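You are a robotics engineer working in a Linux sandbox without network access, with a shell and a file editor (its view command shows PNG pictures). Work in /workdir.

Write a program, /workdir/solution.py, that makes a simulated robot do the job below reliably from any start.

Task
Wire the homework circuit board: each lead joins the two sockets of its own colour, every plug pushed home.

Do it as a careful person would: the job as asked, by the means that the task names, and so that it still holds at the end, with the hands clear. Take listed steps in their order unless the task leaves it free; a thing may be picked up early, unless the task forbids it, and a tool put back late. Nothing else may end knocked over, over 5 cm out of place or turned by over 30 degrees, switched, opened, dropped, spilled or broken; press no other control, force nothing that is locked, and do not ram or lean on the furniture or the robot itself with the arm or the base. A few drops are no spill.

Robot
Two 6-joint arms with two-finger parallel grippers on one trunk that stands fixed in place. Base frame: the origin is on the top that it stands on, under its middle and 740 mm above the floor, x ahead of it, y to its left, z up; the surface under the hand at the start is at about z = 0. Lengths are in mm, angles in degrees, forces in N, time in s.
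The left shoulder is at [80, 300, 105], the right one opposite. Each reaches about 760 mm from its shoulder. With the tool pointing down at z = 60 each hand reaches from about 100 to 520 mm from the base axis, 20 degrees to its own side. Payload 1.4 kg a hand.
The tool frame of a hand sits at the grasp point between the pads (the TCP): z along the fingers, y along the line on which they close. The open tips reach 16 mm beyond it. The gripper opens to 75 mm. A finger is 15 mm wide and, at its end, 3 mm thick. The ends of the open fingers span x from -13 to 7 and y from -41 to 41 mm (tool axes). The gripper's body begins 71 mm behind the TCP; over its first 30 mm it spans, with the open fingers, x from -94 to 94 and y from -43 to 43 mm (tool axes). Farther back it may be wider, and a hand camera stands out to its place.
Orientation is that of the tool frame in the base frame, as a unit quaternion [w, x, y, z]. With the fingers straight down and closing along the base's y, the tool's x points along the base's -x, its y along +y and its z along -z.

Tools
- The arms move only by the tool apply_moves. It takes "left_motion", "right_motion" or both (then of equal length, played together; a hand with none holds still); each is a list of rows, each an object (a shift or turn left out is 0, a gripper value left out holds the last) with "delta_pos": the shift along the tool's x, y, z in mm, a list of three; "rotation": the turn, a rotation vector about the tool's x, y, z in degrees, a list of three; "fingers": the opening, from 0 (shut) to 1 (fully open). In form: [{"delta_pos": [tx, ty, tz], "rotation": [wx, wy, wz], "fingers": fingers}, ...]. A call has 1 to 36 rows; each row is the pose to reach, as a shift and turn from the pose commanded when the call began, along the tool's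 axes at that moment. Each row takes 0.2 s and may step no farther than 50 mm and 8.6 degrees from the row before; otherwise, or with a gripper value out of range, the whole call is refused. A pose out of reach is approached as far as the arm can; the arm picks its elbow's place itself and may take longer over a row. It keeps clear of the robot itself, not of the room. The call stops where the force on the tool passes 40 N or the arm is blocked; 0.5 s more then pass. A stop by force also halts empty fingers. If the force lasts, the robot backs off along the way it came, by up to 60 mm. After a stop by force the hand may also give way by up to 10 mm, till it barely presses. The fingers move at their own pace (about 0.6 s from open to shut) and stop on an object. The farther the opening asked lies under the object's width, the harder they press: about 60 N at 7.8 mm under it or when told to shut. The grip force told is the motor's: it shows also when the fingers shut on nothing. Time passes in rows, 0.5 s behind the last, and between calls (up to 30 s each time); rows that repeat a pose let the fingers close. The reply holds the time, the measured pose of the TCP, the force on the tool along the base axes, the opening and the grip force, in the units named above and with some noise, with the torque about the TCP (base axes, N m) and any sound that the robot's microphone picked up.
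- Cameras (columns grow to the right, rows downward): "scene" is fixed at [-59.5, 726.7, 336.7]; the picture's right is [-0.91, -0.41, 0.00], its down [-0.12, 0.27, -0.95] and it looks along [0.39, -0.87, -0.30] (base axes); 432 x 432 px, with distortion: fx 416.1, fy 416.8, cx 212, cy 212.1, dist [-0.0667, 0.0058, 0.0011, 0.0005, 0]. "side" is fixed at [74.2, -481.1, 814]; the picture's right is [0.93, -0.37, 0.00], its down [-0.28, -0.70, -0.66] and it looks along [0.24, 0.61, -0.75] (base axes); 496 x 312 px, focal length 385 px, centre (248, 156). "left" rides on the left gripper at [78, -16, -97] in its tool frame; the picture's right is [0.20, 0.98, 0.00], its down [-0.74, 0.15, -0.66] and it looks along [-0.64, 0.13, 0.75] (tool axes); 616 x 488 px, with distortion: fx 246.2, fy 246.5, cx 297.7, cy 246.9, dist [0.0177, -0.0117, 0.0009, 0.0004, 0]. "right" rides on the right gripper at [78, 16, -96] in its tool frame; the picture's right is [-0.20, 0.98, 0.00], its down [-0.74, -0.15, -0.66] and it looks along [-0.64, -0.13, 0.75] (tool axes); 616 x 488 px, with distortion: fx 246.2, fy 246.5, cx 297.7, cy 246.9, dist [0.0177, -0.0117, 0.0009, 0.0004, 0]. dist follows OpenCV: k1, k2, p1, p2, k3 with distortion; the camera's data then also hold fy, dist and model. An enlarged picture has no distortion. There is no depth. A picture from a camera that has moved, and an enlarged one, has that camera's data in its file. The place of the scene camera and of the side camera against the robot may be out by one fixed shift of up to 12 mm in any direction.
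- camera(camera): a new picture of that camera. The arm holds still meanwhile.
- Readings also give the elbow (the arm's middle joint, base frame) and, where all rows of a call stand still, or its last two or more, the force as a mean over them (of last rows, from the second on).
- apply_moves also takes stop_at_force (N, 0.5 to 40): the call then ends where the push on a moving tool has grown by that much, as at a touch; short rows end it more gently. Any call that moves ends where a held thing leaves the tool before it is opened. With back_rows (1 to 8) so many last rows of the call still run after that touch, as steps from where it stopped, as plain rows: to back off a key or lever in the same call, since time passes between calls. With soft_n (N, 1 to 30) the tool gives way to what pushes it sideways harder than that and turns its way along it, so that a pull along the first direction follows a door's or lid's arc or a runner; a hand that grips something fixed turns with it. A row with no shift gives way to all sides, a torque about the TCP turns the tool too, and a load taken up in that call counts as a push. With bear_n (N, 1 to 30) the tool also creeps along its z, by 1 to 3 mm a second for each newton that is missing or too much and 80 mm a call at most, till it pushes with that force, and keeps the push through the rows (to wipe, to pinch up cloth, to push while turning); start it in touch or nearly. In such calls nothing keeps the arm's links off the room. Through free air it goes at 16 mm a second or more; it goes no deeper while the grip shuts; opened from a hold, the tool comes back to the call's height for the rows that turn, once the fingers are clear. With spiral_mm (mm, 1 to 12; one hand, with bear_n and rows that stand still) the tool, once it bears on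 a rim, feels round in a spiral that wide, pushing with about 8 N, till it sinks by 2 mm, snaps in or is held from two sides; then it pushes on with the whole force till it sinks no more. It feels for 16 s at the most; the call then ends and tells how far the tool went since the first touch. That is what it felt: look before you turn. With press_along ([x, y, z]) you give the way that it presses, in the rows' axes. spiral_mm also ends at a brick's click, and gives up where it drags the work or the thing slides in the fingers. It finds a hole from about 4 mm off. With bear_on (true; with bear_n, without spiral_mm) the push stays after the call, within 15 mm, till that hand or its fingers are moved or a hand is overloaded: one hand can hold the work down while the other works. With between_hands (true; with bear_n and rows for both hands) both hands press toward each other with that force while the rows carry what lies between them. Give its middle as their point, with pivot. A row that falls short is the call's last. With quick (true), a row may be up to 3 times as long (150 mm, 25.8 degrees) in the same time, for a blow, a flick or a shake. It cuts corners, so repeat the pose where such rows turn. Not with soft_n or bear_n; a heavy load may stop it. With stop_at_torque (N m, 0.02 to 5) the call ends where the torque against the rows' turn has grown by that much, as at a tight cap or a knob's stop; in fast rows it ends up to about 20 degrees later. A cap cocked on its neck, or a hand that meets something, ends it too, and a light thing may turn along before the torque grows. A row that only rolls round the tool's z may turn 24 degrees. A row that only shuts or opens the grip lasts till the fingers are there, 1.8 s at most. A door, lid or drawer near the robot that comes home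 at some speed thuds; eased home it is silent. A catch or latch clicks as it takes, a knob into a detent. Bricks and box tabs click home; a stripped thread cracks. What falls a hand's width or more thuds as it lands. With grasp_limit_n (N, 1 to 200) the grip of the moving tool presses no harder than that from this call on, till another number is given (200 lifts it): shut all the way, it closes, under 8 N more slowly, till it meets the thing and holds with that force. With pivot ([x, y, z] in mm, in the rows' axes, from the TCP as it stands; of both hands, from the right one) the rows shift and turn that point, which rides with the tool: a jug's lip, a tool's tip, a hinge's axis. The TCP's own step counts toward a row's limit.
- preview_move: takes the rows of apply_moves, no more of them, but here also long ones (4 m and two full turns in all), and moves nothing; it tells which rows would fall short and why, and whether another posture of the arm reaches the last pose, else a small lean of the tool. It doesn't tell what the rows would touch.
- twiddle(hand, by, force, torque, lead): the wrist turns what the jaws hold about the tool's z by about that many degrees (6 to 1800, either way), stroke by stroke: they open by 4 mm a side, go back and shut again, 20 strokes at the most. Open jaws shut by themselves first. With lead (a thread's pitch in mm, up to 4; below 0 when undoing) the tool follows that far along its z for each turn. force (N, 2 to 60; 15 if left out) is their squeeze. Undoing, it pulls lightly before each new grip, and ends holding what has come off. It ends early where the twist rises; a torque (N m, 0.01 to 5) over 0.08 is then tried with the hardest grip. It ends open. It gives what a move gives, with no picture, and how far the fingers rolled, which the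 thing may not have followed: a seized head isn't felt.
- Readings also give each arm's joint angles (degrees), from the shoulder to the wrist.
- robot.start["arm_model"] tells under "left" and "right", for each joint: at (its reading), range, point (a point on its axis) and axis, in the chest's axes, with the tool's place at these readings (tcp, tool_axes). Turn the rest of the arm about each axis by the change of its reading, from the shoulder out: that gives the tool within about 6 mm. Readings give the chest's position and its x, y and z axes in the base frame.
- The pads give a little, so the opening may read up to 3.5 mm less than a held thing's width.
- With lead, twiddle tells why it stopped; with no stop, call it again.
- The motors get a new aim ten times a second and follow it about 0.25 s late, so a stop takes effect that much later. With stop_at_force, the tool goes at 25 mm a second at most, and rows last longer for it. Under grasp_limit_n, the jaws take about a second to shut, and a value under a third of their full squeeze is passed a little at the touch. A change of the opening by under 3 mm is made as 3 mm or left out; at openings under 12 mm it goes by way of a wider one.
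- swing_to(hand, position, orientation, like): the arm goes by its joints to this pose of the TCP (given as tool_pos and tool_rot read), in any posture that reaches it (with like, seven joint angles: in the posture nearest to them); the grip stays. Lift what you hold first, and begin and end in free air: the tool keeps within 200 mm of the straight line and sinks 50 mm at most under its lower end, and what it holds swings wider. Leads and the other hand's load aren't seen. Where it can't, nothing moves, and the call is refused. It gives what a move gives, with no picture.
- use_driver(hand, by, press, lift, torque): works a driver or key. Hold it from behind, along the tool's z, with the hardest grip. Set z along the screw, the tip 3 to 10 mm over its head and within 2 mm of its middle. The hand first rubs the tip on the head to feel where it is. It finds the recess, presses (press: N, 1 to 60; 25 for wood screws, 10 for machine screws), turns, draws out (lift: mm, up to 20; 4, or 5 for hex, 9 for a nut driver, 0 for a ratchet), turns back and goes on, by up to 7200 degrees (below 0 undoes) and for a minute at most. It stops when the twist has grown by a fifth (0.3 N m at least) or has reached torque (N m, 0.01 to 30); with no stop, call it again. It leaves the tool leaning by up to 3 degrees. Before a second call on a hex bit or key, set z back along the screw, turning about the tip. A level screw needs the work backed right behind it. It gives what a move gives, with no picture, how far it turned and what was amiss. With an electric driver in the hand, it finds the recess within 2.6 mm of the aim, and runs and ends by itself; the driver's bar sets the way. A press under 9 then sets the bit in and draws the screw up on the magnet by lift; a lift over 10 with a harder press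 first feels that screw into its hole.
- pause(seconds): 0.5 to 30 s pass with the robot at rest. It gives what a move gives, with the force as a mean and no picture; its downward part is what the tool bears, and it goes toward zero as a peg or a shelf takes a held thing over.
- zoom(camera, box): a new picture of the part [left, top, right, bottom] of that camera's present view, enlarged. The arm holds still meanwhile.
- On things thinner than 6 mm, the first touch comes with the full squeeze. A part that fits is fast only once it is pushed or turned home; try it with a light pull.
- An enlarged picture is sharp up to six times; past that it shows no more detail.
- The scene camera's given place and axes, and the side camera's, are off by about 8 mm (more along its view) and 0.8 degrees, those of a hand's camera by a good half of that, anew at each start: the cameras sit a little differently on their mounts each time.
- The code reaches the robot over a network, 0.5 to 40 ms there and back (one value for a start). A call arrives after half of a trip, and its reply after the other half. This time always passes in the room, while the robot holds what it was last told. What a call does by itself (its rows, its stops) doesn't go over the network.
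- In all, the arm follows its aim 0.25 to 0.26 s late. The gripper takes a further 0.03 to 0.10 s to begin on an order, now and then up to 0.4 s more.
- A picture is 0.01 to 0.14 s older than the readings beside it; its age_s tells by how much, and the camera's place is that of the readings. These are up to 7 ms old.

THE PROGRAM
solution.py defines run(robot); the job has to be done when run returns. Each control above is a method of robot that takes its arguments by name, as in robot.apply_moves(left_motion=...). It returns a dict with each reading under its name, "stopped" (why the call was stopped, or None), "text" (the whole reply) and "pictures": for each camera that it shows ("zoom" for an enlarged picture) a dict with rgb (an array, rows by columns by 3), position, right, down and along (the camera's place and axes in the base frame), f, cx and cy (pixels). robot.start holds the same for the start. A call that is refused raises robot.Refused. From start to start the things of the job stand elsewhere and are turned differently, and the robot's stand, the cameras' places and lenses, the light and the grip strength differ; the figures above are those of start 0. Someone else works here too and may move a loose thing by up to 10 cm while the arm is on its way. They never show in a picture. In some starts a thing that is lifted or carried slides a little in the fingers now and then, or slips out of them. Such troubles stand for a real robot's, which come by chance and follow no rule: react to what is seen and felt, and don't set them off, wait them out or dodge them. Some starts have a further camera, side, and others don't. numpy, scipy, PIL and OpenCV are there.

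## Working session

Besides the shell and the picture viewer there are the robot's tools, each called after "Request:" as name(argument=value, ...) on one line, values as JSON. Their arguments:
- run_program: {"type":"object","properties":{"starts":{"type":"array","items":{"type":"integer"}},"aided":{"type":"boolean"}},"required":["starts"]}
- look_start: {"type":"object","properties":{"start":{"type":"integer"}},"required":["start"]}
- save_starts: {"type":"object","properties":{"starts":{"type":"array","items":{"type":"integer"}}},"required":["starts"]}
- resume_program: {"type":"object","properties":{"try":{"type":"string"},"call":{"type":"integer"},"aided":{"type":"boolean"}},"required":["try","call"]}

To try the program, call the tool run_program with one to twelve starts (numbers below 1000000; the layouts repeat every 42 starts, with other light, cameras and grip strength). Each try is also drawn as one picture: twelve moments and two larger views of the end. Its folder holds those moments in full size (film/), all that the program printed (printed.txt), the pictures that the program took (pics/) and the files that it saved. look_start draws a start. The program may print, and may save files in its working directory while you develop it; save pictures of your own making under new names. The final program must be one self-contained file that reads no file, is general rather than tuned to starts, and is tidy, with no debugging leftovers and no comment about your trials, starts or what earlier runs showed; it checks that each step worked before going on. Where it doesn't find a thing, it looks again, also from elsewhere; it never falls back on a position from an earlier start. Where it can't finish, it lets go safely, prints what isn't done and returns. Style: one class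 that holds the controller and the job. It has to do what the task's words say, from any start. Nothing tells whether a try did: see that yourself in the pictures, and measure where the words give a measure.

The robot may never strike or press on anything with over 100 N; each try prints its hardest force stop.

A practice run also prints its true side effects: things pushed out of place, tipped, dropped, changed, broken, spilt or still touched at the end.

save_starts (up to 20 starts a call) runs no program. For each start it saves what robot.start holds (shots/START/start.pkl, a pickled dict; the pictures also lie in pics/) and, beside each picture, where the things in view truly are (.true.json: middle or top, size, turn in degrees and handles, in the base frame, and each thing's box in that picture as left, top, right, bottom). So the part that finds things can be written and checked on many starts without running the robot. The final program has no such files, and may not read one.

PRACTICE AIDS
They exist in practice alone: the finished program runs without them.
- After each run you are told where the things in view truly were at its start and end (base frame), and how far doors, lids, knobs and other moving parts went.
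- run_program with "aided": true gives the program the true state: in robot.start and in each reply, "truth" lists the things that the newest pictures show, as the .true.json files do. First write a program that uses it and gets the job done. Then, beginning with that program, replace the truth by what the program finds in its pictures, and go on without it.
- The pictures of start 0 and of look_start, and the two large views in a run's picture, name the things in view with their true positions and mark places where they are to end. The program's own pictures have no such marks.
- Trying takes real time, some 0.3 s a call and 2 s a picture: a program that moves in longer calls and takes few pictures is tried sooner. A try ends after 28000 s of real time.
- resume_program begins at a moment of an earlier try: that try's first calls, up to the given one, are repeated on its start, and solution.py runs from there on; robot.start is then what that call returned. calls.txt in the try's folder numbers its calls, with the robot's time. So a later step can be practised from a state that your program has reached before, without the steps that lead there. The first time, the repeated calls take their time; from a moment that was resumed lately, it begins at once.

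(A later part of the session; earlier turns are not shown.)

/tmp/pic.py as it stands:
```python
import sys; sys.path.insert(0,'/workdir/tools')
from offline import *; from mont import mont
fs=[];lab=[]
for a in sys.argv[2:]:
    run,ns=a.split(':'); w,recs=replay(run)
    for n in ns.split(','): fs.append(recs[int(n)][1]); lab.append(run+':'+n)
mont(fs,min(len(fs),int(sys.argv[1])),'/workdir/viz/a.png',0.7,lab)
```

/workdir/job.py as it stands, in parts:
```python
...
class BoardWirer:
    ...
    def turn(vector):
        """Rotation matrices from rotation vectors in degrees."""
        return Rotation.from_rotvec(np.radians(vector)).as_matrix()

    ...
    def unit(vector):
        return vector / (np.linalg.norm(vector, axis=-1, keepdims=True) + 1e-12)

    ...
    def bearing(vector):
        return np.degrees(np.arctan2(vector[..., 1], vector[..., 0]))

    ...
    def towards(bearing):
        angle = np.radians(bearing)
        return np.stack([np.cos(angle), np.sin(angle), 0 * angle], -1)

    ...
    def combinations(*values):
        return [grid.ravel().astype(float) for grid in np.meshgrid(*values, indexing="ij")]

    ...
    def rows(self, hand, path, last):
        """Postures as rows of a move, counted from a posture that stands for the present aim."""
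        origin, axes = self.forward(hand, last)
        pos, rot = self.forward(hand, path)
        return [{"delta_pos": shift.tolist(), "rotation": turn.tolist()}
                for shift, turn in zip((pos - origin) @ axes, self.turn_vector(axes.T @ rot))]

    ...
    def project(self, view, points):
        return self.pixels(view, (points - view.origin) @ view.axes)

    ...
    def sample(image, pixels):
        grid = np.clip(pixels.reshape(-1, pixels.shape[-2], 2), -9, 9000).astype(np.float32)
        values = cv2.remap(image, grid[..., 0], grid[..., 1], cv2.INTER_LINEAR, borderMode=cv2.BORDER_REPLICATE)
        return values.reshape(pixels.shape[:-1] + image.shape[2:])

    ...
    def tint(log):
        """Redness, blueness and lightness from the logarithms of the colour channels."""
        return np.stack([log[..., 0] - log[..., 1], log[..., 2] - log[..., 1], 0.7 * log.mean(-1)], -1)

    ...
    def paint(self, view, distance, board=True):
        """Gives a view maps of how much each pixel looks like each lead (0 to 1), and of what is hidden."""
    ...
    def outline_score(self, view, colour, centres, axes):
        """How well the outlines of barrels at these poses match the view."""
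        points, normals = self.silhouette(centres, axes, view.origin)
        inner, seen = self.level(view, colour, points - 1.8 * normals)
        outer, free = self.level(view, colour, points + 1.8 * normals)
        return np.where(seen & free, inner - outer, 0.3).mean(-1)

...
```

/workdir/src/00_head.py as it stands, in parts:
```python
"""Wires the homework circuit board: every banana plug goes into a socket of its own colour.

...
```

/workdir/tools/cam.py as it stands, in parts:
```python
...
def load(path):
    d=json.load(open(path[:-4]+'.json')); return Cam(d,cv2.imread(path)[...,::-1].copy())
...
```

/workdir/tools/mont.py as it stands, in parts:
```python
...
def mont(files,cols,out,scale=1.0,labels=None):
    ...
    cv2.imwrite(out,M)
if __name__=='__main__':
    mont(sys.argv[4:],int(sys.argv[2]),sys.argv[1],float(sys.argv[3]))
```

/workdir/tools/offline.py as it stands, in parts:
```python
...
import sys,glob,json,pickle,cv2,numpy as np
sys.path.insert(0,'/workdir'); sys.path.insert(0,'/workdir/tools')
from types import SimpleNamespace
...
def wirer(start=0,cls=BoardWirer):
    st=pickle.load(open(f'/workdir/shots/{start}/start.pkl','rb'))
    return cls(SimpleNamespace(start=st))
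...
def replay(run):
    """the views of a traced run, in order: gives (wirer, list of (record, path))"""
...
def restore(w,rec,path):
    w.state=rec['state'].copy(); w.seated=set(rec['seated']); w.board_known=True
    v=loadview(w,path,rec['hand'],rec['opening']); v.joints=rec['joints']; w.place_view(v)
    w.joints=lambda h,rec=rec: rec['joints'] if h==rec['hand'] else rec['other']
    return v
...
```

```bash
cd /workdir && grep -B48 "did not go into" runs/026_start25/trace.txt | grep -v "socket moved" | cut -c1-150
```

```text
[155 249s] PLAN red [ 151. -205.] right flip 180.0 skew 0.0 roll 0.0 tilt 2.0 ahead 3.0 open 25.0 cost 3.2 land (array([ 185., -168.,   16.]), -82)
[157 262s]   inspect red [ 151. -205.] -> [ 149.5 -204.7    5.8] 170 score 1.19 lead 0.93 sup 0.90 true [ 147.9 -203.7    6. ] 170 tilt 90
[159 263s]   low look [ 148.8 -204.     5.9] 170 sup 0.90
[162 266s]   touch right off [0.  0.5 0.7] F [-0.7, -0.4, 0.6]
[163 267s]   shut 11.0
[164 268s]   picked w 11.0 59.0 held [-2.1 -0.  10.3]
[168 276s]   touch right off [0.1 0.2 1. ] F [0.1, 0.2, 0.9]
[170 279s] STEP seated [3, 7]
[172 284s] survey right [ 183. -164.  150.] red(151,-245,-126|1.28) red(166,-184,-103|1.24)
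[173 284s]   inspect red [ 151. -245.] -> [ 151.1 -245.1    5.9] -126 score 1.30 lead 1.00 sup 1.00 true [ 148.4 -242.8    6. ] -126 tilt 90
[174 284s]   inspect red [ 166. -184.] -> [ 166.2 -183.9    5.9] -103 score 1.30 lead 1.00 sup 1.00 true [ 162.9 -182.1    6. ] -103 tilt 90
[175 284s]   preview left [ 169. -173.   17.] 47 True
[175 284s] PLAN red [ 166. -184.] left flip 0.0 skew 0.0 roll 0.0 tilt 35.0 ahead 11.2 open 25.0 cost 0.0 land None
[179 297s]   inspect red [ 166. -184.] -> [ 162.3 -197.     7. ] -104 score 1.11 lead 0.41 sup 1.00 true [ 162.9 -182.1    6. ] -103 tilt 90
[181 299s]   low look [ 161.7 -196.9    6.7] -103 sup 0.84
[184 302s]   touch left off [-0.5  0.4  9.1] F [0.0, 4.4, -0.3]
[188 305s]   touch left off [-2.6  1.7 -1.5] F [-0.3, -1.5, -1.6]
[189 306s]   shut 10.8
[190 307s]   picked w 10.8 58.9 held [-7.2  0.  17.8]
[191 307s]   held change along 2.4 up 1.8 side -0.1 pitch 3.3 tip 4.2 looks 1
[194 315s]   held change along -1.2 up -1.1 side 1.1 pitch -3.3 tip 3.3 looks 1
[195 315s]   push 2 roll -15.0 holder [ 36. -79.  36.] hd -15 tilt 28 force 32 cost 1.8
[201 324s]   touch right off [-2.1 -1.3  0.7] F [-2.8, -2.8, -2.2]
[204 328s]   holding [ 28.6 -84.   25. ] F [0.1, -2.0, 25.2] turn [-1.1  1.6  0.4] 
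[206 331s]   held change along 4.9 up -1.0 side -1.0 pitch -0.3 tip 5.1 looks 1
[209 333s]   held change along -0.0 up 0.1 side -0.0 pitch 0.3 tip 0.2 looks 2
[212 336s]     tip touch [-2.8 -1.3  4.5] axis [-0.1 -0.7] F [-6.  1. -1.] lag 27
[213 340s]     tip feel_ [ 0.2 -1.2  0.7] axis [-0.2 -0.5] F [-5.  0. -0.] lag 27
[214 346s]     tip feel_ [ 0.1 -0.5 -1. ] axis [-0.2 -0.7] F [-5. -0.  0.] lag 28
[215 350s]     tip feel_ [ 0.1  0.6 -0.6] axis [-0.2 -0.7] F [-4.  0. -0.] lag 28
[216 355s]     tip feel_ [ 0.   0.9 -0.2] axis [-0.3 -0.9] F [-4. -0. -0.] lag 28
[217 360s]     tip feel_ [ 0.2 -0.2 -0.3] axis [-0.3 -0.8] F [-3. -0. -0.] lag 28
[220 363s]   held change along -0.0 up -0.1 side -0.0 pitch -0.2 tip 0.2 looks 3
[223 364s]   held change along -2.7 up 3.8 side 1.2 pitch 16.0 tip 12.8 looks 1
[226 368s]     tip touch [-4.  -1.4  4.5] axis [ 0. -1.] F [-5. -1. -1.] lag 29
[227 373s]     tip feel_ [-0.1 -1.  -0.1] axis [-0.2 -0.9] F [-2.  0.  0.] lag 29
[228 378s]     tip feel_ [-0.3 -0.8 -0.9] axis [-0.3 -0.8] F [-3. -0.  0.] lag 30
[229 383s]     tip feel_ [ 0.1  0.9 -0.5] axis [-0.3 -1.1] F [-4. -0. -0.] lag 29
[230 388s]     tip feel_ [-0.1  1.5  0.3] axis [-0. -1.] F [-3.  0.  0.] lag 29
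[231 393s]     tip feel_ [ 0.   0.5 -1. ] axis [-0. -1.] F [-4. -0. -0.] lag 30
[232 395s] TROUBLE the red plug did not go into its socket
```

```bash
cd /workdir && python /tmp/pic.py 3 026_start22:104,105,107 026_start23:97,98,100,107,115,36
```

```text
(no output)
```

View /workdir/viz/a.png

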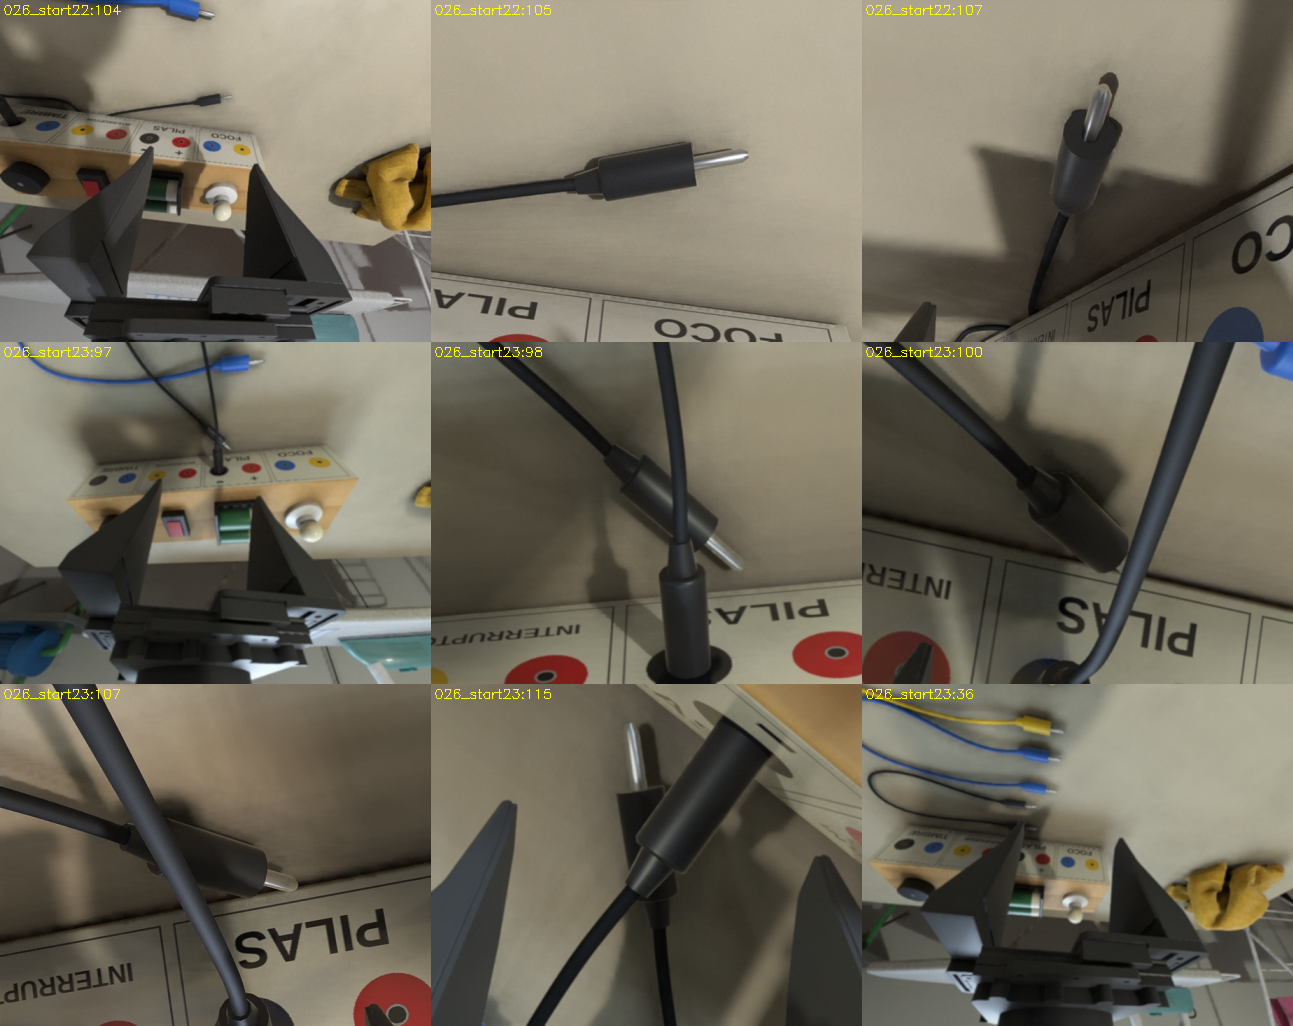

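```bash
cd /workdir && cat > /tmp/near.py <<'E'
import sys; sys.path.insert(0,'/workdir/tools')
from offline import *; from mont import mont
w=wirer(0)
for s in range(30):
    T={}
    for f in glob.glob(f'shots/{s}/pics/*.true.json'):
        t=json.load(open(f)); t=t['things'] if isinstance(t,dict) else t
        for th in t: T[th['name'],tuple(th.get('centre',[0]))]=th
    b=[t for t in T.values() if 'circuit board' in t['name']][0]; A=w.turn([0,0,b['yaw']+90]); o=np.array(b['centre'])+A@[-50,0,0]
    P=sorted([(tuple(((np.array(t['centre'])-o)@A)[:2].round().astype(int).tolist()),t['name'][:3]) for t in T.values() if 'banana' in t['name']],reverse=True)
    print(s,o[:2].round(),b['yaw']+90,P[:2],end=' | ' if s%2==0 else '\n')
ims=[]
for run,ns in (('026_start22',[107]),('026_start23',[100,107])):
    w,recs=replay(run)
    for n in ns:
        v=restore(w,*recs[n]); c=[t[1] for t in recs[n][0]['truth'] if t[0]=='black' and t[1][2]<15][0]
        w.paint(v,np.linalg.norm(c-v.origin)); ims+= [np.uint8(np.clip(v.rgb[...,::-1]*2.2,0,255)),np.uint8(np.dstack([v.maps['black']*255,v.maps['black']*255,v.hidden*120]))]
        t=w.tint(v.smooth); ims.append(np.uint8(np.clip(128+400*(t[...,1]-t[...,0]),0,255))[...,None].repeat(3,2))
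mont(ims,3,'viz/a.png',0.55)
E
python /tmp/near.py
```

```text
0 [470. 108.] 8.0 [((-69, 113), 'bla'), ((-109, 120), 'bla')] | 1 [418. 132.] -17.0 [((-94, -384), 'red'), ((-105, 34), 'bla')]
2 [398. 154.] 6.0 [((-45, 114), 'bla'), ((-82, 129), 'bla')] | 3 [426.  73.] -6.0 [((-63, 82), 'bla'), ((-104, 74), 'bla')]
4 [397. 160.] 11.0 [((-56, 42), 'bla'), ((-92, 59), 'bla')] | 5 [399. 154.] 0.0 [((-67, 33), 'bla'), ((-105, 129), 'blu')]
6 [388. 123.] -8.0 [((-60, 47), 'bla'), ((-100, 39), 'bla')] | 7 [408. 104.] -7.0 [((-81, 113), 'bla'), ((-121, 118), 'bla')]
8 [388. 156.] 4.0 [((-43, 27), 'bla'), ((-84, 31), 'bla')] | 9 [411. 110.] 0.0 [((-36, 146), 'bla'), ((-75, 157), 'bla')]
10 [333.  37.] 8.0 [((-34, 135), 'bla'), ((-74, 142), 'bla')] | 11 [467.  69.] 0.0 [((-80, 87), 'bla'), ((-121, 84), 'bla')]
12 [404. 151.] 10.0 [((-56, 107), 'bla'), ((-97, 114), 'bla')] | 13 [422. 116.] 16.0 [((-34, 161), 'bla'), ((-72, 176), 'bla')]
14 [403. 130.] 12.0 [((-40, 134), 'bla'), ((-82, 138), 'bla')] | 15 [442. 164.] -4.0 [((-56, 62), 'bla'), ((-98, 61), 'bla')]
16 [400.  84.] 9.0 [((-43, 119), 'bla'), ((-73, 212), 'blu')] | 17 [400.  94.] 13.0 [((-31, 190), 'bla'), ((-67, 209), 'bla')]
18 [412. 138.] 15.0 [((-59, 92), 'bla'), ((-98, 103), 'bla')] | 19 [411. 148.] 11.0 [((-63, 91), 'bla'), ((-103, 98), 'bla')]
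20 [466.  79.] 4.0 [((-71, 65), 'bla'), ((-109, 73), 'bla')] | 21 [423.  62.] 3.0 [((-78, 168), 'bla'), ((-118, 175), 'bla')]
22 [395. 160.] 4.0 [((-46, 97), 'bla'), ((-84, 85), 'bla')] | 23 [411.  67.] 1.0 [((-29, 19), 'bla'), ((-70, 19), 'bla')]
24 [366. 150.] -1.0 [((-34, 71), 'bla'), ((-74, 72), 'bla')] | 25 [410.  64.] -17.0 [((-104, 71), 'bla'), ((-144, 59), 'bla')]
26 [364.  29.] 14.0 [((-49, 119), 'bla'), ((-91, 119), 'bla')] | 27 [417. 178.] -2.0 [((-34, 89), 'bla'), ((-74, 92), 'bla')]
28 [417. 120.] -3.0 [((-89, 67), 'bla'), ((-128, 169), 'blu')] | 29 [373.  95.] 6.0 [((-31, 121), 'bla'), ((-71, 194), 'blu')]
```

View /workdir/viz/a.png

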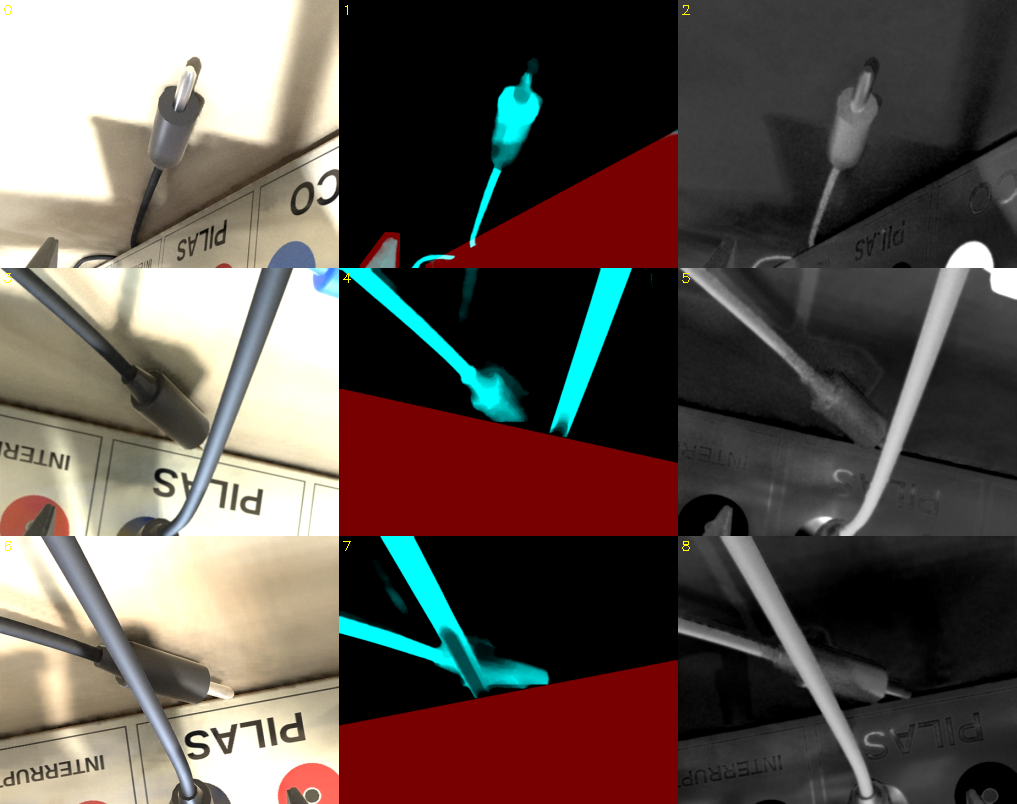

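```bash
cd /workdir && cat > /tmp/pk_data.py <<'E'
import sys,re; sys.path.insert(0,'/workdir/tools')
from offline import *
def vec(t): return np.array([float(x) for x in t.split()])
out=[]
for d in sorted(sum((glob.glob(f'/workdir/runs/{p}*') for p in sys.argv[1:]),[])):
    run=d.split('/')[-1]; cur=None
    for l in open(d+'/trace.txt'):
        if not l.startswith('['): continue
        n=int(l[1:].split()[0])
        if ' PLAN ' in l:
            m=re.search(r'PLAN (\w+) \[(.*?)\] (\w+) flip (\S+) skew (\S+) roll (\S+) tilt (\S+)',l)
            cur=dict(run=run,colour=m[1],xy=vec(m[2]),hand=m[3],flip=float(m[4]),tilt=float(m[7]),offs=[],along=[],plan=min(seen,key=lambda s:np.linalg.norm(s[0][:2]-vec(m[2])))); out.append(cur)
        elif 'survey' in l: seen=[]
        elif 'STEP' in l: cur=None
        elif 'inspect' in l:
            m=re.search(r'-> \[(.*?)\] (\S+) score',l); r=m and (vec(m[1]),float(m[2]))
            if cur is None:
                if r: seen.append(r)
            else: cur['hover_n']=n; cur['hover']=r
        elif cur is None: continue
        elif 'low look' in l:
            m=re.search(r'look \[(.*?)\] (\S+) sup (\S+)',l); cur['low_n']=n; cur['low']=(vec(m[1]),float(m[2]),float(m[3]))
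        elif ' touch ' in l and 'off' in l and 'held' not in cur: cur['offs'].append(vec(re.search(r'off \[(.*?)\]',l)[1]))
        elif 'picked' in l: cur['held']=vec(re.search(r'held \[(.*?)\]',l)[1])
        elif 'held change' in l and 'depth' not in cur: cur['along'].append(float(re.search(r'along (\S+)',l)[1])); cur.setdefault('held_n',[]).append(n)
        elif 'tip touch' in l and 'depth' not in cur: cur['depth']=vec(re.search(r'touch \[(.*?)\]',l)[1])[0]
pickle.dump(out,open('/tmp/pk.pkl','wb')); print(len(out),sum('depth' in c for c in out))
E
python /tmp/pk_data.py 025 026
cat > /tmp/pk.py <<'E'
import sys,re,time; sys.path.insert(0,'/workdir/tools')
from offline import *
class W(BoardWirer):
    def edge_score(self, view, centres, axes, blur):
        side = self.unit(np.cross(axes, view.origin - centres))[..., None, :]
        axes, centres = axes[..., None, :], centres[..., None, :]
        near = np.cross(side, axes)
        along = np.linspace(-12, 12, 13)[:, None]
        pts = [centres + along * axes] * 2; out = [side + 0 * along, -side + 0 * along]
        for end in (self.FRONT, self.REAR):
            facing = np.sign(end) * ((view.origin - centres - end * axes) * axes).sum(-1, keepdims=True) > 0
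            angles = np.radians(np.linspace(-1, 1, 13))[:, None] * np.where(facing, 130, 70)
            out.append(np.cos(angles) * near + np.sin(angles) * side); pts.append(centres + end * axes + 0 * angles)
        pts, out = np.concatenate(pts, -2), np.concatenate(out, -2)
        inner, outer = (self.sample(view.smooth, self.project(view, pts + (self.RADIUS - 0.1 + s) * out)) for s in (-blur, blur))
        step = np.linalg.norm(inner - outer, axis=-1)
        return (step / (step + 0.25)).mean(-1)
    def retrace(self, view, plug, reach, wcol=0.5):
        centre, heading = np.r_[plug.centre[:2], self.RADIUS], self.bearing(plug.axis)
        sight = (centre - view.origin) / (centre - view.origin)[2]
        span = np.arange(-reach, reach + 0.1, 1.0)
        for steps, blur in (((span, span, 0, (-5, 0, 5)), 0.8), ((np.arange(-1, 1.1, 0.25),) * 2 + (np.arange(-4, 11), (-2, 0, 2)), 0.4),((np.arange(-.3, .31, 0.1),) * 2 + (np.arange(-1, 1.1,.25), (-1, 0, 1)), 0.25)):
            x, y, rise, yaw = self.combinations(*steps)
            centres, axes = centre + np.stack([x, y, 0 * x], -1) + np.outer(rise, sight), self.towards(heading + yaw)
            scores = self.edge_score(view, centres, axes, blur)
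            e=scores
            if blur>.5: scores = scores + wcol*self.outline_score(view, plug.colour, centres, axes)
            best = scores.argmax(); centre, heading = centres[best], heading + yaw[best]
        return centre, heading, e[best]
if __name__=='__main__':
  D=pickle.load(open('/tmp/pk.pkl','rb')); run=None
  for c in D:
    if c['run']!=run: run=c['run']; w,recs=replay(run); w.__class__=W
    for k,prior,reach in (('hover',c['plan'],18),('low',c.get('hover'),7)):
        if k+'_n' not in c: continue
        v=restore(w,*recs[c[k+'_n']]); w.paint(v,np.linalg.norm(prior[0]-v.origin))
        c[k+'_e']=w.retrace(v,SimpleNamespace(colour=c['colour'],centre=prior[0],axis=w.towards(np.array(prior[1]))),reach); c[k+'_o']=v.origin
  pickle.dump(D,open('/tmp/pk2.pkl','wb'))
E
time python /tmp/pk.py
cat > /tmp/pk3.py <<'E'
import pickle,numpy as np
np.set_printoptions(precision=2,suppress=True,linewidth=170)
D=pickle.load(open('/tmp/pk2.pkl','rb')); rows=[]
for c in D:
    for k in ('hover','low'):
        if k+'_e' not in c: continue
        e,o=c[k+'_e'],c[k+'_o']
        if c[k] is None: print('NEW',c['run'],c[k+'_n'],e,'plan',c['plan']); continue
        u=(e[0]-o)/np.linalg.norm(e[0]-o); d=np.linalg.norm(np.cross(c[k][0]-o,u)); a=(e[1]-c[k][1]+90)%180-90
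        if d>1.2 or abs(a)>4 or e[2]<.35: print(c['run'],k,c[k+'_n'],c['colour'],'d %.1f ang %.0f score %.2f z %.1f'%(d,a,e[2],e[0][2]))
    if 'depth' in c:
        s=c['low'][0]-c['low_o']; slope=-s[2]/np.linalg.norm(s[:2]); t=np.cumsum([o[2] for o in c['offs']])
        true=t[-1]-(sum(c['along'])-c['depth'])*slope
        rows.append([true,t[0],t[-1],t.mean(),c['low_e'][0][2]-6,c['low'][0][2]-6,t[-1]-sum(c['along'])*slope,t[-1]-c['along'][0]*slope,slope,c['colour']=='black'])
R=np.array(rows); E=(R[:,1:8]-R[:,:1])/R[:,8:9]
print('t1 tlast tmean edge colour held held1'); print('mean',E.mean(0)); print('sd  ',E.std(0)); print('black',E[R[:,9]>0].mean(0),E[R[:,9]>0].std(0)); print(np.sort(E[:,3]).round(1))
E
python /tmp/pk3.py
```

```text
150 106
025_start15 hover 178 red d 2.0 ang 1 score 0.51 z 17.0
025_start15 low 180 red d 1.4 ang 3 score 0.53 z 17.0
025_start15 low 239 red d 1.5 ang 2 score 0.52 z 15.0
025_start17 low 354 blue d 3.0 ang 1 score 0.65 z 12.2
025_start17 low 374 blue d 1.5 ang 0 score 0.68 z 12.0
025_start17 hover 433 yellow d 1.3 ang 1 score 0.53 z 8.2
025_start17 low 435 yellow d 2.5 ang -1 score 0.60 z 14.2
025_start17 low 522 yellow d 3.0 ang -2 score 0.50 z 10.5
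025_start18 low 99 black d 2.0 ang 2 score 0.62 z 7.5
025_start19 hover 182 red d 1.7 ang 1 score 0.63 z 17.0
025_start19 low 184 red d 1.5 ang 3 score 0.55 z 15.5
NEW 026_start22 107 (array([347.57, 251.4 ,   3.75]), np.float64(113.0), np.float32(0.53307545)) plan (array([346.8, 251.2,   5.6]), 111.0)
NEW 026_start22 113 (array([344.5 , 256.07,   7.  ]), np.float64(112.0), np.float32(0.5328626)) plan (array([346.7, 251. ,   5.6]), 111.0)
NEW 026_start23 100 (array([385.76,  84.57,   6.5 ]), np.float64(48.0), np.float32(0.6017206)) plan (array([381.6,  83. ,   5.9]), 44.0)
NEW 026_start23 107 (array([384.3 ,  81.75,   6.  ]), np.float64(47.0), np.float32(0.5717099)) plan (array([382.9,  83.6,   5.9]), 45.0)
NEW 026_start23 115 (array([385.48,  84.61,   3.5 ]), np.float64(46.00000000000001), np.float32(0.4301209)) plan (array([383. ,  83.3,   5.9]), 48.0)
026_start27 low 200 red d 1.8 ang -2 score 0.65 z 13.2
026_start29 hover 95 black d 1.4 ang 1 score 0.54 z 4.2
t1 tlast tmean edge colour held held1
mean [ 2.3   2.62  2.46  1.58 -4.65  1.62  1.69]
sd   [2.29 1.89 1.91 2.61 4.27 1.47 1.64]
black [ 1.85  2.76  2.3   0.45 -2.15  0.94  1.04] [1.76 1.93 1.65 2.31 3.25 1.49 1.82]
[-5.8 -5.7 -5.2 -3.6 -2.4 -2.1 -1.5 -1.1 -0.9 -0.9 -0.8 -0.7 -0.6 -0.6 -0.3 -0.3 -0.2 -0.2 -0.2 -0.2 -0.1 -0.1  0.   0.1  0.1  0.2  0.2  0.2  0.2  0.3  0.5  0.6  0.6
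  0.6  0.6  0.7  0.8  0.8  0.8  0.9  0.9  0.9  1.   1.   1.3  1.3  1.4  1.4  1.4  1.4  1.5  1.6  1.6  1.7  1.7  1.7  1.7  1.7  1.8  1.8  1.8  1.8  1.8  1.9  1.9  2.
  2.   2.1  2.1  2.2  2.2  2.2  2.2  2.3  2.3  2.4  2.4  2.4  2.5  2.5  2.5  2.7  2.8  2.8  2.9  3.   3.   3.1  3.2  3.4  3.5  3.6  3.6  3.6  3.7  3.9  4.3  4.3  4.5
  5.1  5.5  5.8  8.9  8.9 10.3 12.1]
real	1m32.433s
user	1m27.195s
sys	0m7.009s
```

```bash
cd /workdir && cat >> /tmp/pk3.py <<'E'
print('-----')
for name,est in (('median',np.median(R[:,[1,2,4]],axis=1)),('mix',0.65*R[:,2]+0.35*R[:,4]),('clipmix',R[:,2]+np.clip(0.5*(R[:,4]-R[:,2]),-1.5,1.5)),('tlast',R[:,2])):
    e=(est-R[:,0])/R[:,8]; print(name,e.mean().round(2),e.std().round(2),np.sort(e)[[0,1,2,-3,-2,-1]])
for c in D:
    if c['run'] in ('025_start12','026_start25') and c.get('low_n') in (98,181): print(c['offs'],c['low_e'],c['along'],c['depth'])
H=np.array([np.r_[c['held'][[0,2]],c['tilt'],sum(c['along'])-c['depth']] for c in D if 'depth' in c]); t=np.radians(H[:,2])
al=-H[:,0]*np.cos(t)+H[:,1]*np.sin(t); print('believed ahead',np.sort(al).round(0)); print('true ahead',np.sort(al+H[:,3]-1.6).round(0))
E
python /tmp/pk3.py | sed -n '/-----/,$p'; cat > /tmp/pk4.py <<'E'
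import sys; sys.path.insert(0,'/tmp')
from pk import *
D=pickle.load(open('/tmp/pk2.pkl','rb')); run=None; rng=np.random.default_rng(0); neg=[]
print(np.sort([c['hover_e'][2] for c in D if 'hover_e' in c])[:12]*100)
for c in D[::2]:
    if c['run']!=run: run=c['run']; w,recs=replay(run); w.__class__=W
    if 'hover_n' not in c: continue
    v=restore(w,*recs[c['hover_n']]); p=c['plan']; w.paint(v,np.linalg.norm(p[0]-v.origin)); a=w.towards(np.array(p[1]))
    q=p[0]+(-45*a if rng.random()<.5 else 30*rng.choice([-1,1])*np.cross(a,w.UP)-25*a)
    neg.append(w.retrace(v,SimpleNamespace(colour=c['colour'],centre=q,axis=a),12)[2])
print(np.sort(neg)[-30:]*100)
E
python /tmp/pk4.py; for a in "22 228 234" "23 152 160"; do set -- $a; awk -F'[][ ]' -v a=$2 -v b=$3 '$2>=a-8 && $2<=b+8' runs/026_start$1/trace.txt | cut -c1-170; done; grep -B7 "did not close" runs/025_start17/trace.txt | cut -c1-170
```

```text
-----
median 2.13 1.89 [-2.31 -2.3  -1.62  6.5   7.03 12.13]
mix 2.26 1.73 [-2.22 -1.59 -1.34  5.85  7.34 10.03]
clipmix 2.14 1.81 [-2.43 -2.19 -1.32  6.33  7.7  10.51]
tlast 2.62 1.89 [-2.3 -1.6 -1.2  7.6  8.5  8.9]
[array([1.5, 2.6, 5.8]), array([0.5, 0.1, 3.6])] (array([310.9 , 170.84,   9.5 ]), np.float64(81.0), np.float32(0.7120608)) [-0.8, -0.0, 3.5, -0.0] -4.9
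[array([-0.5,  0.4,  9.1]), array([-2.6,  1.7, -1.5])] (array([ 163.57, -179.91,   15.  ]), np.float64(-103.0), np.float32(0.5970742)) [2.4, -1.2, 4.9, -0.0] -2.8
believed ahead [ 3.  6.  7.  7.  7.  7.  8.  8.  8.  9.  9.  9.  9.  9.  9.  9.  9.  9.  9.  9.  9. 10. 10. 10. 10. 10. 10. 10. 10. 10. 10. 10. 10. 10. 10. 10. 10. 10. 10. 10. 10. 11.
 11. 11. 11. 11. 11. 11. 11. 11. 11. 11. 11. 11. 11. 11. 11. 11. 11. 11. 11. 11. 11. 12. 12. 12. 12. 12. 12. 12. 12. 12. 12. 12. 12. 12. 12. 12. 12. 12. 12. 12. 12. 12.
 12. 13. 13. 13. 13. 13. 13. 13. 14. 14. 14. 14. 14. 14. 14. 14. 15. 16. 16. 16. 16. 23.]
true ahead [ 4.  6.  6.  6.  7.  7.  7.  8.  8.  8.  8.  9.  9.  9.  9.  9.  9.  9.  9.  9.  9.  9. 10. 10. 10. 10. 10. 10. 10. 10. 10. 11. 11. 11. 11. 11. 11. 11. 11. 11. 11. 11.
 11. 12. 12. 12. 12. 12. 12. 12. 12. 12. 12. 12. 12. 12. 12. 12. 12. 13. 13. 13. 13. 13. 13. 13. 13. 13. 13. 13. 13. 13. 13. 13. 14. 14. 14. 14. 14. 14. 14. 14. 14. 14.
 14. 14. 15. 15. 15. 15. 15. 15. 15. 15. 16. 16. 16. 16. 17. 17. 17. 18. 18. 19. 23. 23.]
[43.  50.1 50.7 52.3 53.2 53.3 53.3 53.4 53.5 53.7 53.8 54.1]
[33.3 33.5 33.6 33.9 33.9 34.  34.1 34.9 35.  35.6 37.1 37.3 38.9 39.2 39.7 40.  40.2 40.7 40.8 41.1 41.5 42.4 42.7 42.9 43.  43.  43.4 44.6 46.3 48.3]
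[222 368s]   inspect red [ 179. -186.] -> [ 164.6 -205.1    6.4] -135 score 0.84 lead 0.33 sup 0.68 true [ 171.7 -187.1    6. ] -133 tilt 90
[224 370s]   low look [ 159.7 -208.8    6.6] -134 sup 0.48
[227 372s]   touch left off [ 0.7 -0.2 16. ] F [-1.8, 5.6, -0.1]
[231 376s]   touch left off [ 0.1  1.9 -3.7] F [0.4, -0.7, -0.4]
[232 378s]   shut 1.1
[234 380s] TROUBLE the fingers did not close on the red plug alone
[234 380s] STEP seated [3, 7]
[238 389s] survey right [ 180. -184.  151.] yellow(190,254,100|1.02) red(173,-102,-138|1.15) red(176,-183,-137|1.21) blue(264,210,87|0.70)
[239 389s]   inspect red [ 176. -183.] -> [ 175.1 -183.4    5.8] -137 score 1.20 lead 1.00 sup 0.90 true [ 168.9 -183.2    7. ] -136 tilt 92
[240 389s]   inspect red [ 173. -102.] -> [ 173.  -101.8    5.8] -138 score 1.19 lead 1.00 sup 0.90 true [ 169.  -101.4    6. ] -139 tilt 90
[242 395s] PLAN red [ 173. -102.] left flip 0.0 skew 0.0 roll 0.0 tilt 35.0 ahead 11.2 open 25.0 cost 0.1 land None
[144 260s]   inspect red [ 251. -312.] -> [ 251.  -312.2    5.9] -122 score 1.30 lead 1.00 sup 1.00 true [ 246.1 -311.6    6. ] -122 tilt 90
[144 260s] PLAN red [ 216. -207.] left flip 0.0 skew 0.0 roll 0.0 tilt 40.0 ahead 11.2 open 25.0 cost 1.2 land None
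[148 275s]   inspect red [ 216. -207.] -> [ 208.6 -207.8    5.7] -146 score 1.11 lead 0.51 sup 1.00 true [ 211.3 -205.8    6. ] -146 tilt 90
[150 276s]   low look [ 207.8 -211.1    6.3] -146 sup 1.00
[153 279s]   touch left off [ 0.7 -0.6  9.1] F [-1.4, 3.3, 0.1]
[157 283s]   touch left off [-0.4  1.1 -5.6] F [1.5, -3.6, 0.4]
[158 284s]   shut 5.4
[160 286s] TROUBLE the fingers did not close on the red plug alone
[160 286s] STEP seated [3]
[164 296s] survey right [ 213. -205.  154.] red(250,-311,-122|1.24) red(208,-203,-151|1.24) black(381,82,44|0.75)
[165 296s]   inspect red [ 250. -311.] -> [ 250.8 -311.1    5.9] -122 score 1.30 lead 1.00 sup 1.00 true [ 246.2 -311.6    6. ] -123 tilt 90
[166 296s]   inspect red [ 208. -203.] -> [ 208.1 -203.1    5.7] -151 score 1.29 lead 1.00 sup 0.97 true [ 203.5 -202.1    6. ] -152 tilt 90
[167 296s]   preview right [ 252. -309.   16.] 57 True
[168 296s]   preview right [ 208. -203.   16.] 12 True
[348 545s]   inspect blue [212. 136.] -> [211.7 136.9   5.7] 93 score 1.21 lead 1.00 sup 1.00 true [209.6 136.    7. ] 98 tilt 94
[348 545s] PLAN blue [212. 137.] right flip 0.0 skew 0.0 roll 0.0 tilt 35.0 ahead 13.2 open 19.0 cost 0.5 land None
[352 559s]   inspect blue [212. 137.] -> [212.1 149.4   6.4] 94 score 1.13 lead 0.59 sup 0.94 true [209.6 136.    7. ] 98 tilt 94
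[354 560s]   low look [210.2 148.4   6. ] 93 sup 0.84
[357 563s]   touch right off [ 2.   4.4 11.9] F [-1.3, -2.6, -1.5]
[361 566s]   touch right off [-2.  -2.9 -3.4] F [-0.4, -0.2, -0.6]
[362 568s]   shut 0.7
[364 570s] TROUBLE the fingers did not close on the blue plug alone
```

```bash
cd /workdir && wc -l src/*.py && cat tools/build.sh && cat tools/stub.py && cat tools/ed.py && cat src/00_head.py
```

```text
   87 src/00_head.py
  180 src/10_geom.py
  209 src/20_motion.py
   88 src/30_camera.py
  224 src/40_panel.py
  159 src/50_plugs.py
  148 src/60_find.py
  201 src/70_plan.py
  238 src/80_handle.py
  175 src/90_job.py
 1709 total
#!/bin/bash
cd /workdir; cat src/[0-9]*.py > job.py
import sys; sys.path.insert(0,'/workdir/tools')
from tracer import *
def run(robot):
    w=Trace(robot); w.patience=12; w.go()
import glob
def sub(old,new):
    hits=[f for f in sorted(glob.glob('/workdir/src/*.py')) if old in open(f).read()]
    assert len(hits)==1,(hits,old)
    s=open(hits[0]).read(); assert s.count(old)==1,(s.count(old),old); open(hits[0],'w').write(s.replace(old,new))

import re
def method(name,new):
    for f in sorted(glob.glob('/workdir/src/*.py')):
        s=open(f).read(); m=re.search(r'^    def '+name+r'\(.*?(?=^    (?:def |@|# ---)|^def |\Z)',s,re.S|re.M)
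        if m: open(f,'w').write(s[:m.start()]+(new.strip('\n')+'\n\n' if new.strip() else '')+s[m.end():]); return
    raise KeyError(name)
"""Wires the homework circuit board: every banana plug goes into a socket of its own colour.

The program calibrates both arms against the printed panel, finds the plugs with the hand
cameras, lays awkward ones down afresh, and pushes each one home under visual guidance.

Frames: all planning is done in the true base frame (mm, degrees). The panel frame has its
origin in the middle of the socket row, x into the board, y to the left and z up. A plug is
described by the middle of its barrel and the unit vector toward its pin.
"""
from types import SimpleNamespace

import cv2
import numpy as np
from scipy.spatial.transform import Rotation


class BoardWirer:
    """The controller of both arms and the wiring job."""

    HANDS = ("left", "right")
    JOINTS = [0, 1, 3, 4, 5, 6]          # the six real joints among the seven that are read
    UP = np.array([0.0, 0.0, 1.0])

    # The panel, from left to right.
    SOCKET_COLOURS = ("yellow", "blue", "red", "black", "red", "yellow", "blue", "black")
    PITCH, DISC_RADIUS, SOCKET_HEIGHT = 41.0, 12.1, 44.0
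    FRAME_LINES = (32.2, -37.9)
    SOCKETS = np.outer(3.5 - np.arange(8), [0.0, PITCH, 0.0])
    PAINT = {"yellow": (190, 150, 25), "blue": (50, 90, 165), "red": (170, 35, 35),
             "black": (50, 48, 45), "panel": (175, 172, 160)}

    # The board and what stands on it as boxes in the panel frame, and bare places on its top.
    BODY = ((0, -170, -80), (100, 170, 37))
    FITTINGS = [((30, 101, 0), (74, 145, 47)), ((39, 110, 0), (65, 136, 81)), ((24, 13, 0), (80, 69, 70)),
                ((30, -57, 0), (74, -25, 55)), ((31, -144, 0), (73, -102, 55))]
    BARE_SPOTS = np.array([(x, y, 36.0) for x, y in ((20, 154), (32, 156), (16, 123), (20, 88), (34, 86), (20, -8),
                                                     (34, -7), (22, -79), (36, -79), (16, -123), (20, -154),
                                                     (32, -156))])

    # A plug along its axis, from the middle of the barrel.
    RADIUS, FRONT, REAR, TIP, BOOT_END = 6.0, 14.0, -14.0, 30.0, -22.0
    CORD_LENGTH = 400.0
    CELL = 1.5                           # of the map of the table

    # The hand, in tool axes.
    FINGER_OUTLINE = np.array([(-29.2, 0, -14), (-6.5, 0, 16), (6, 0, 16), (6, 2.3, 16), (6, 7.2, -10.5), (6, 11.9, -22)])
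    FULL_OPENING = 75.0
    STIFFNESS = np.array([80.0, 80.0, 80.0, 10.0, 10.0, 10.0])     # of the joints, N m per radian
    FEEL_FORCE, HOLD_FORCE, PUSH_FORCES = 3.5, 32.0, (9.0, 13.0, 17.0, 21.0, 24.0, 27.0, 29.0)
    HOME_GAP, MOST_STEPS = 3.0, 60
    PUSH_TILT = 35.0                     # the fingers lean so far, to keep the hand off the board

    # Layout of the calibration state: one block for each hand, then the panel's x, y, z, yaw.
    BLOCK = 18
    SPREAD = [2.5] * 6 + [4.0, 4.0, 8.0] + [0.5] * 3 + [0.5] * 3 + [3.5, 3.0, 2.0]
    MID_POSTURE = np.array([0.0, 10.0, 100.0, 55.0, 90.0, 0.0])

    class Trouble(Exception):
        """A step did not work out."""

    def __init__(self, robot):
        self.robot = robot
        self.reading = robot.start
        self.chains = {hand: self.build_chain(hand) for hand in self.HANDS}
        self.mounts = {hand: self.read_mount(hand) for hand in self.HANDS}
        self.state = np.r_[np.zeros(2 * self.BLOCK), 400.0, 100.0, self.SOCKET_HEIGHT, 0.0]
        self.cov = np.diag(np.r_[self.SPREAD, self.SPREAD, 200.0, 200.0, 1.0, 30.0] ** 2)
        self.outline = self.panel_outline()
        self.hull = self.hand_hull()
        self.table_grid = np.stack(np.meshgrid(np.arange(40, 600, self.CELL), np.arange(-345, 470, self.CELL), 0.0,
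                                               indexing="ij"), -1)[:, :, 0]
        self.aims = {hand: self.joints(hand) for hand in self.HANDS}
        self.board_known = False
        self.panel_seen = False          # whether the latest look for the panel showed it
        self.seated = set()
        self.hints = []                  # where loose plugs were last seen
        self.mess = np.zeros(self.table_grid.shape[:2], np.float32)
        self.held = None                 # the plug in a hand, in that hand's tool frame
        self.holder = None               # the hand that presses on the board
        self.snapped = False             # whether a plug was heard to go home
        self.gaps = {}                   # how far the plugs in the sockets were seen to stand off
        self.calibrated = set()
        self.failed_holds = {hand: np.zeros(len(self.BARE_SPOTS)) for hand in self.HANDS}
        self.repeats = [0] * len(self.SOCKETS)
        self.setbacks = dict.fromkeys(self.SOCKET_COLOURS, 0)
        self.dice = np.random.default_rng(0)
```

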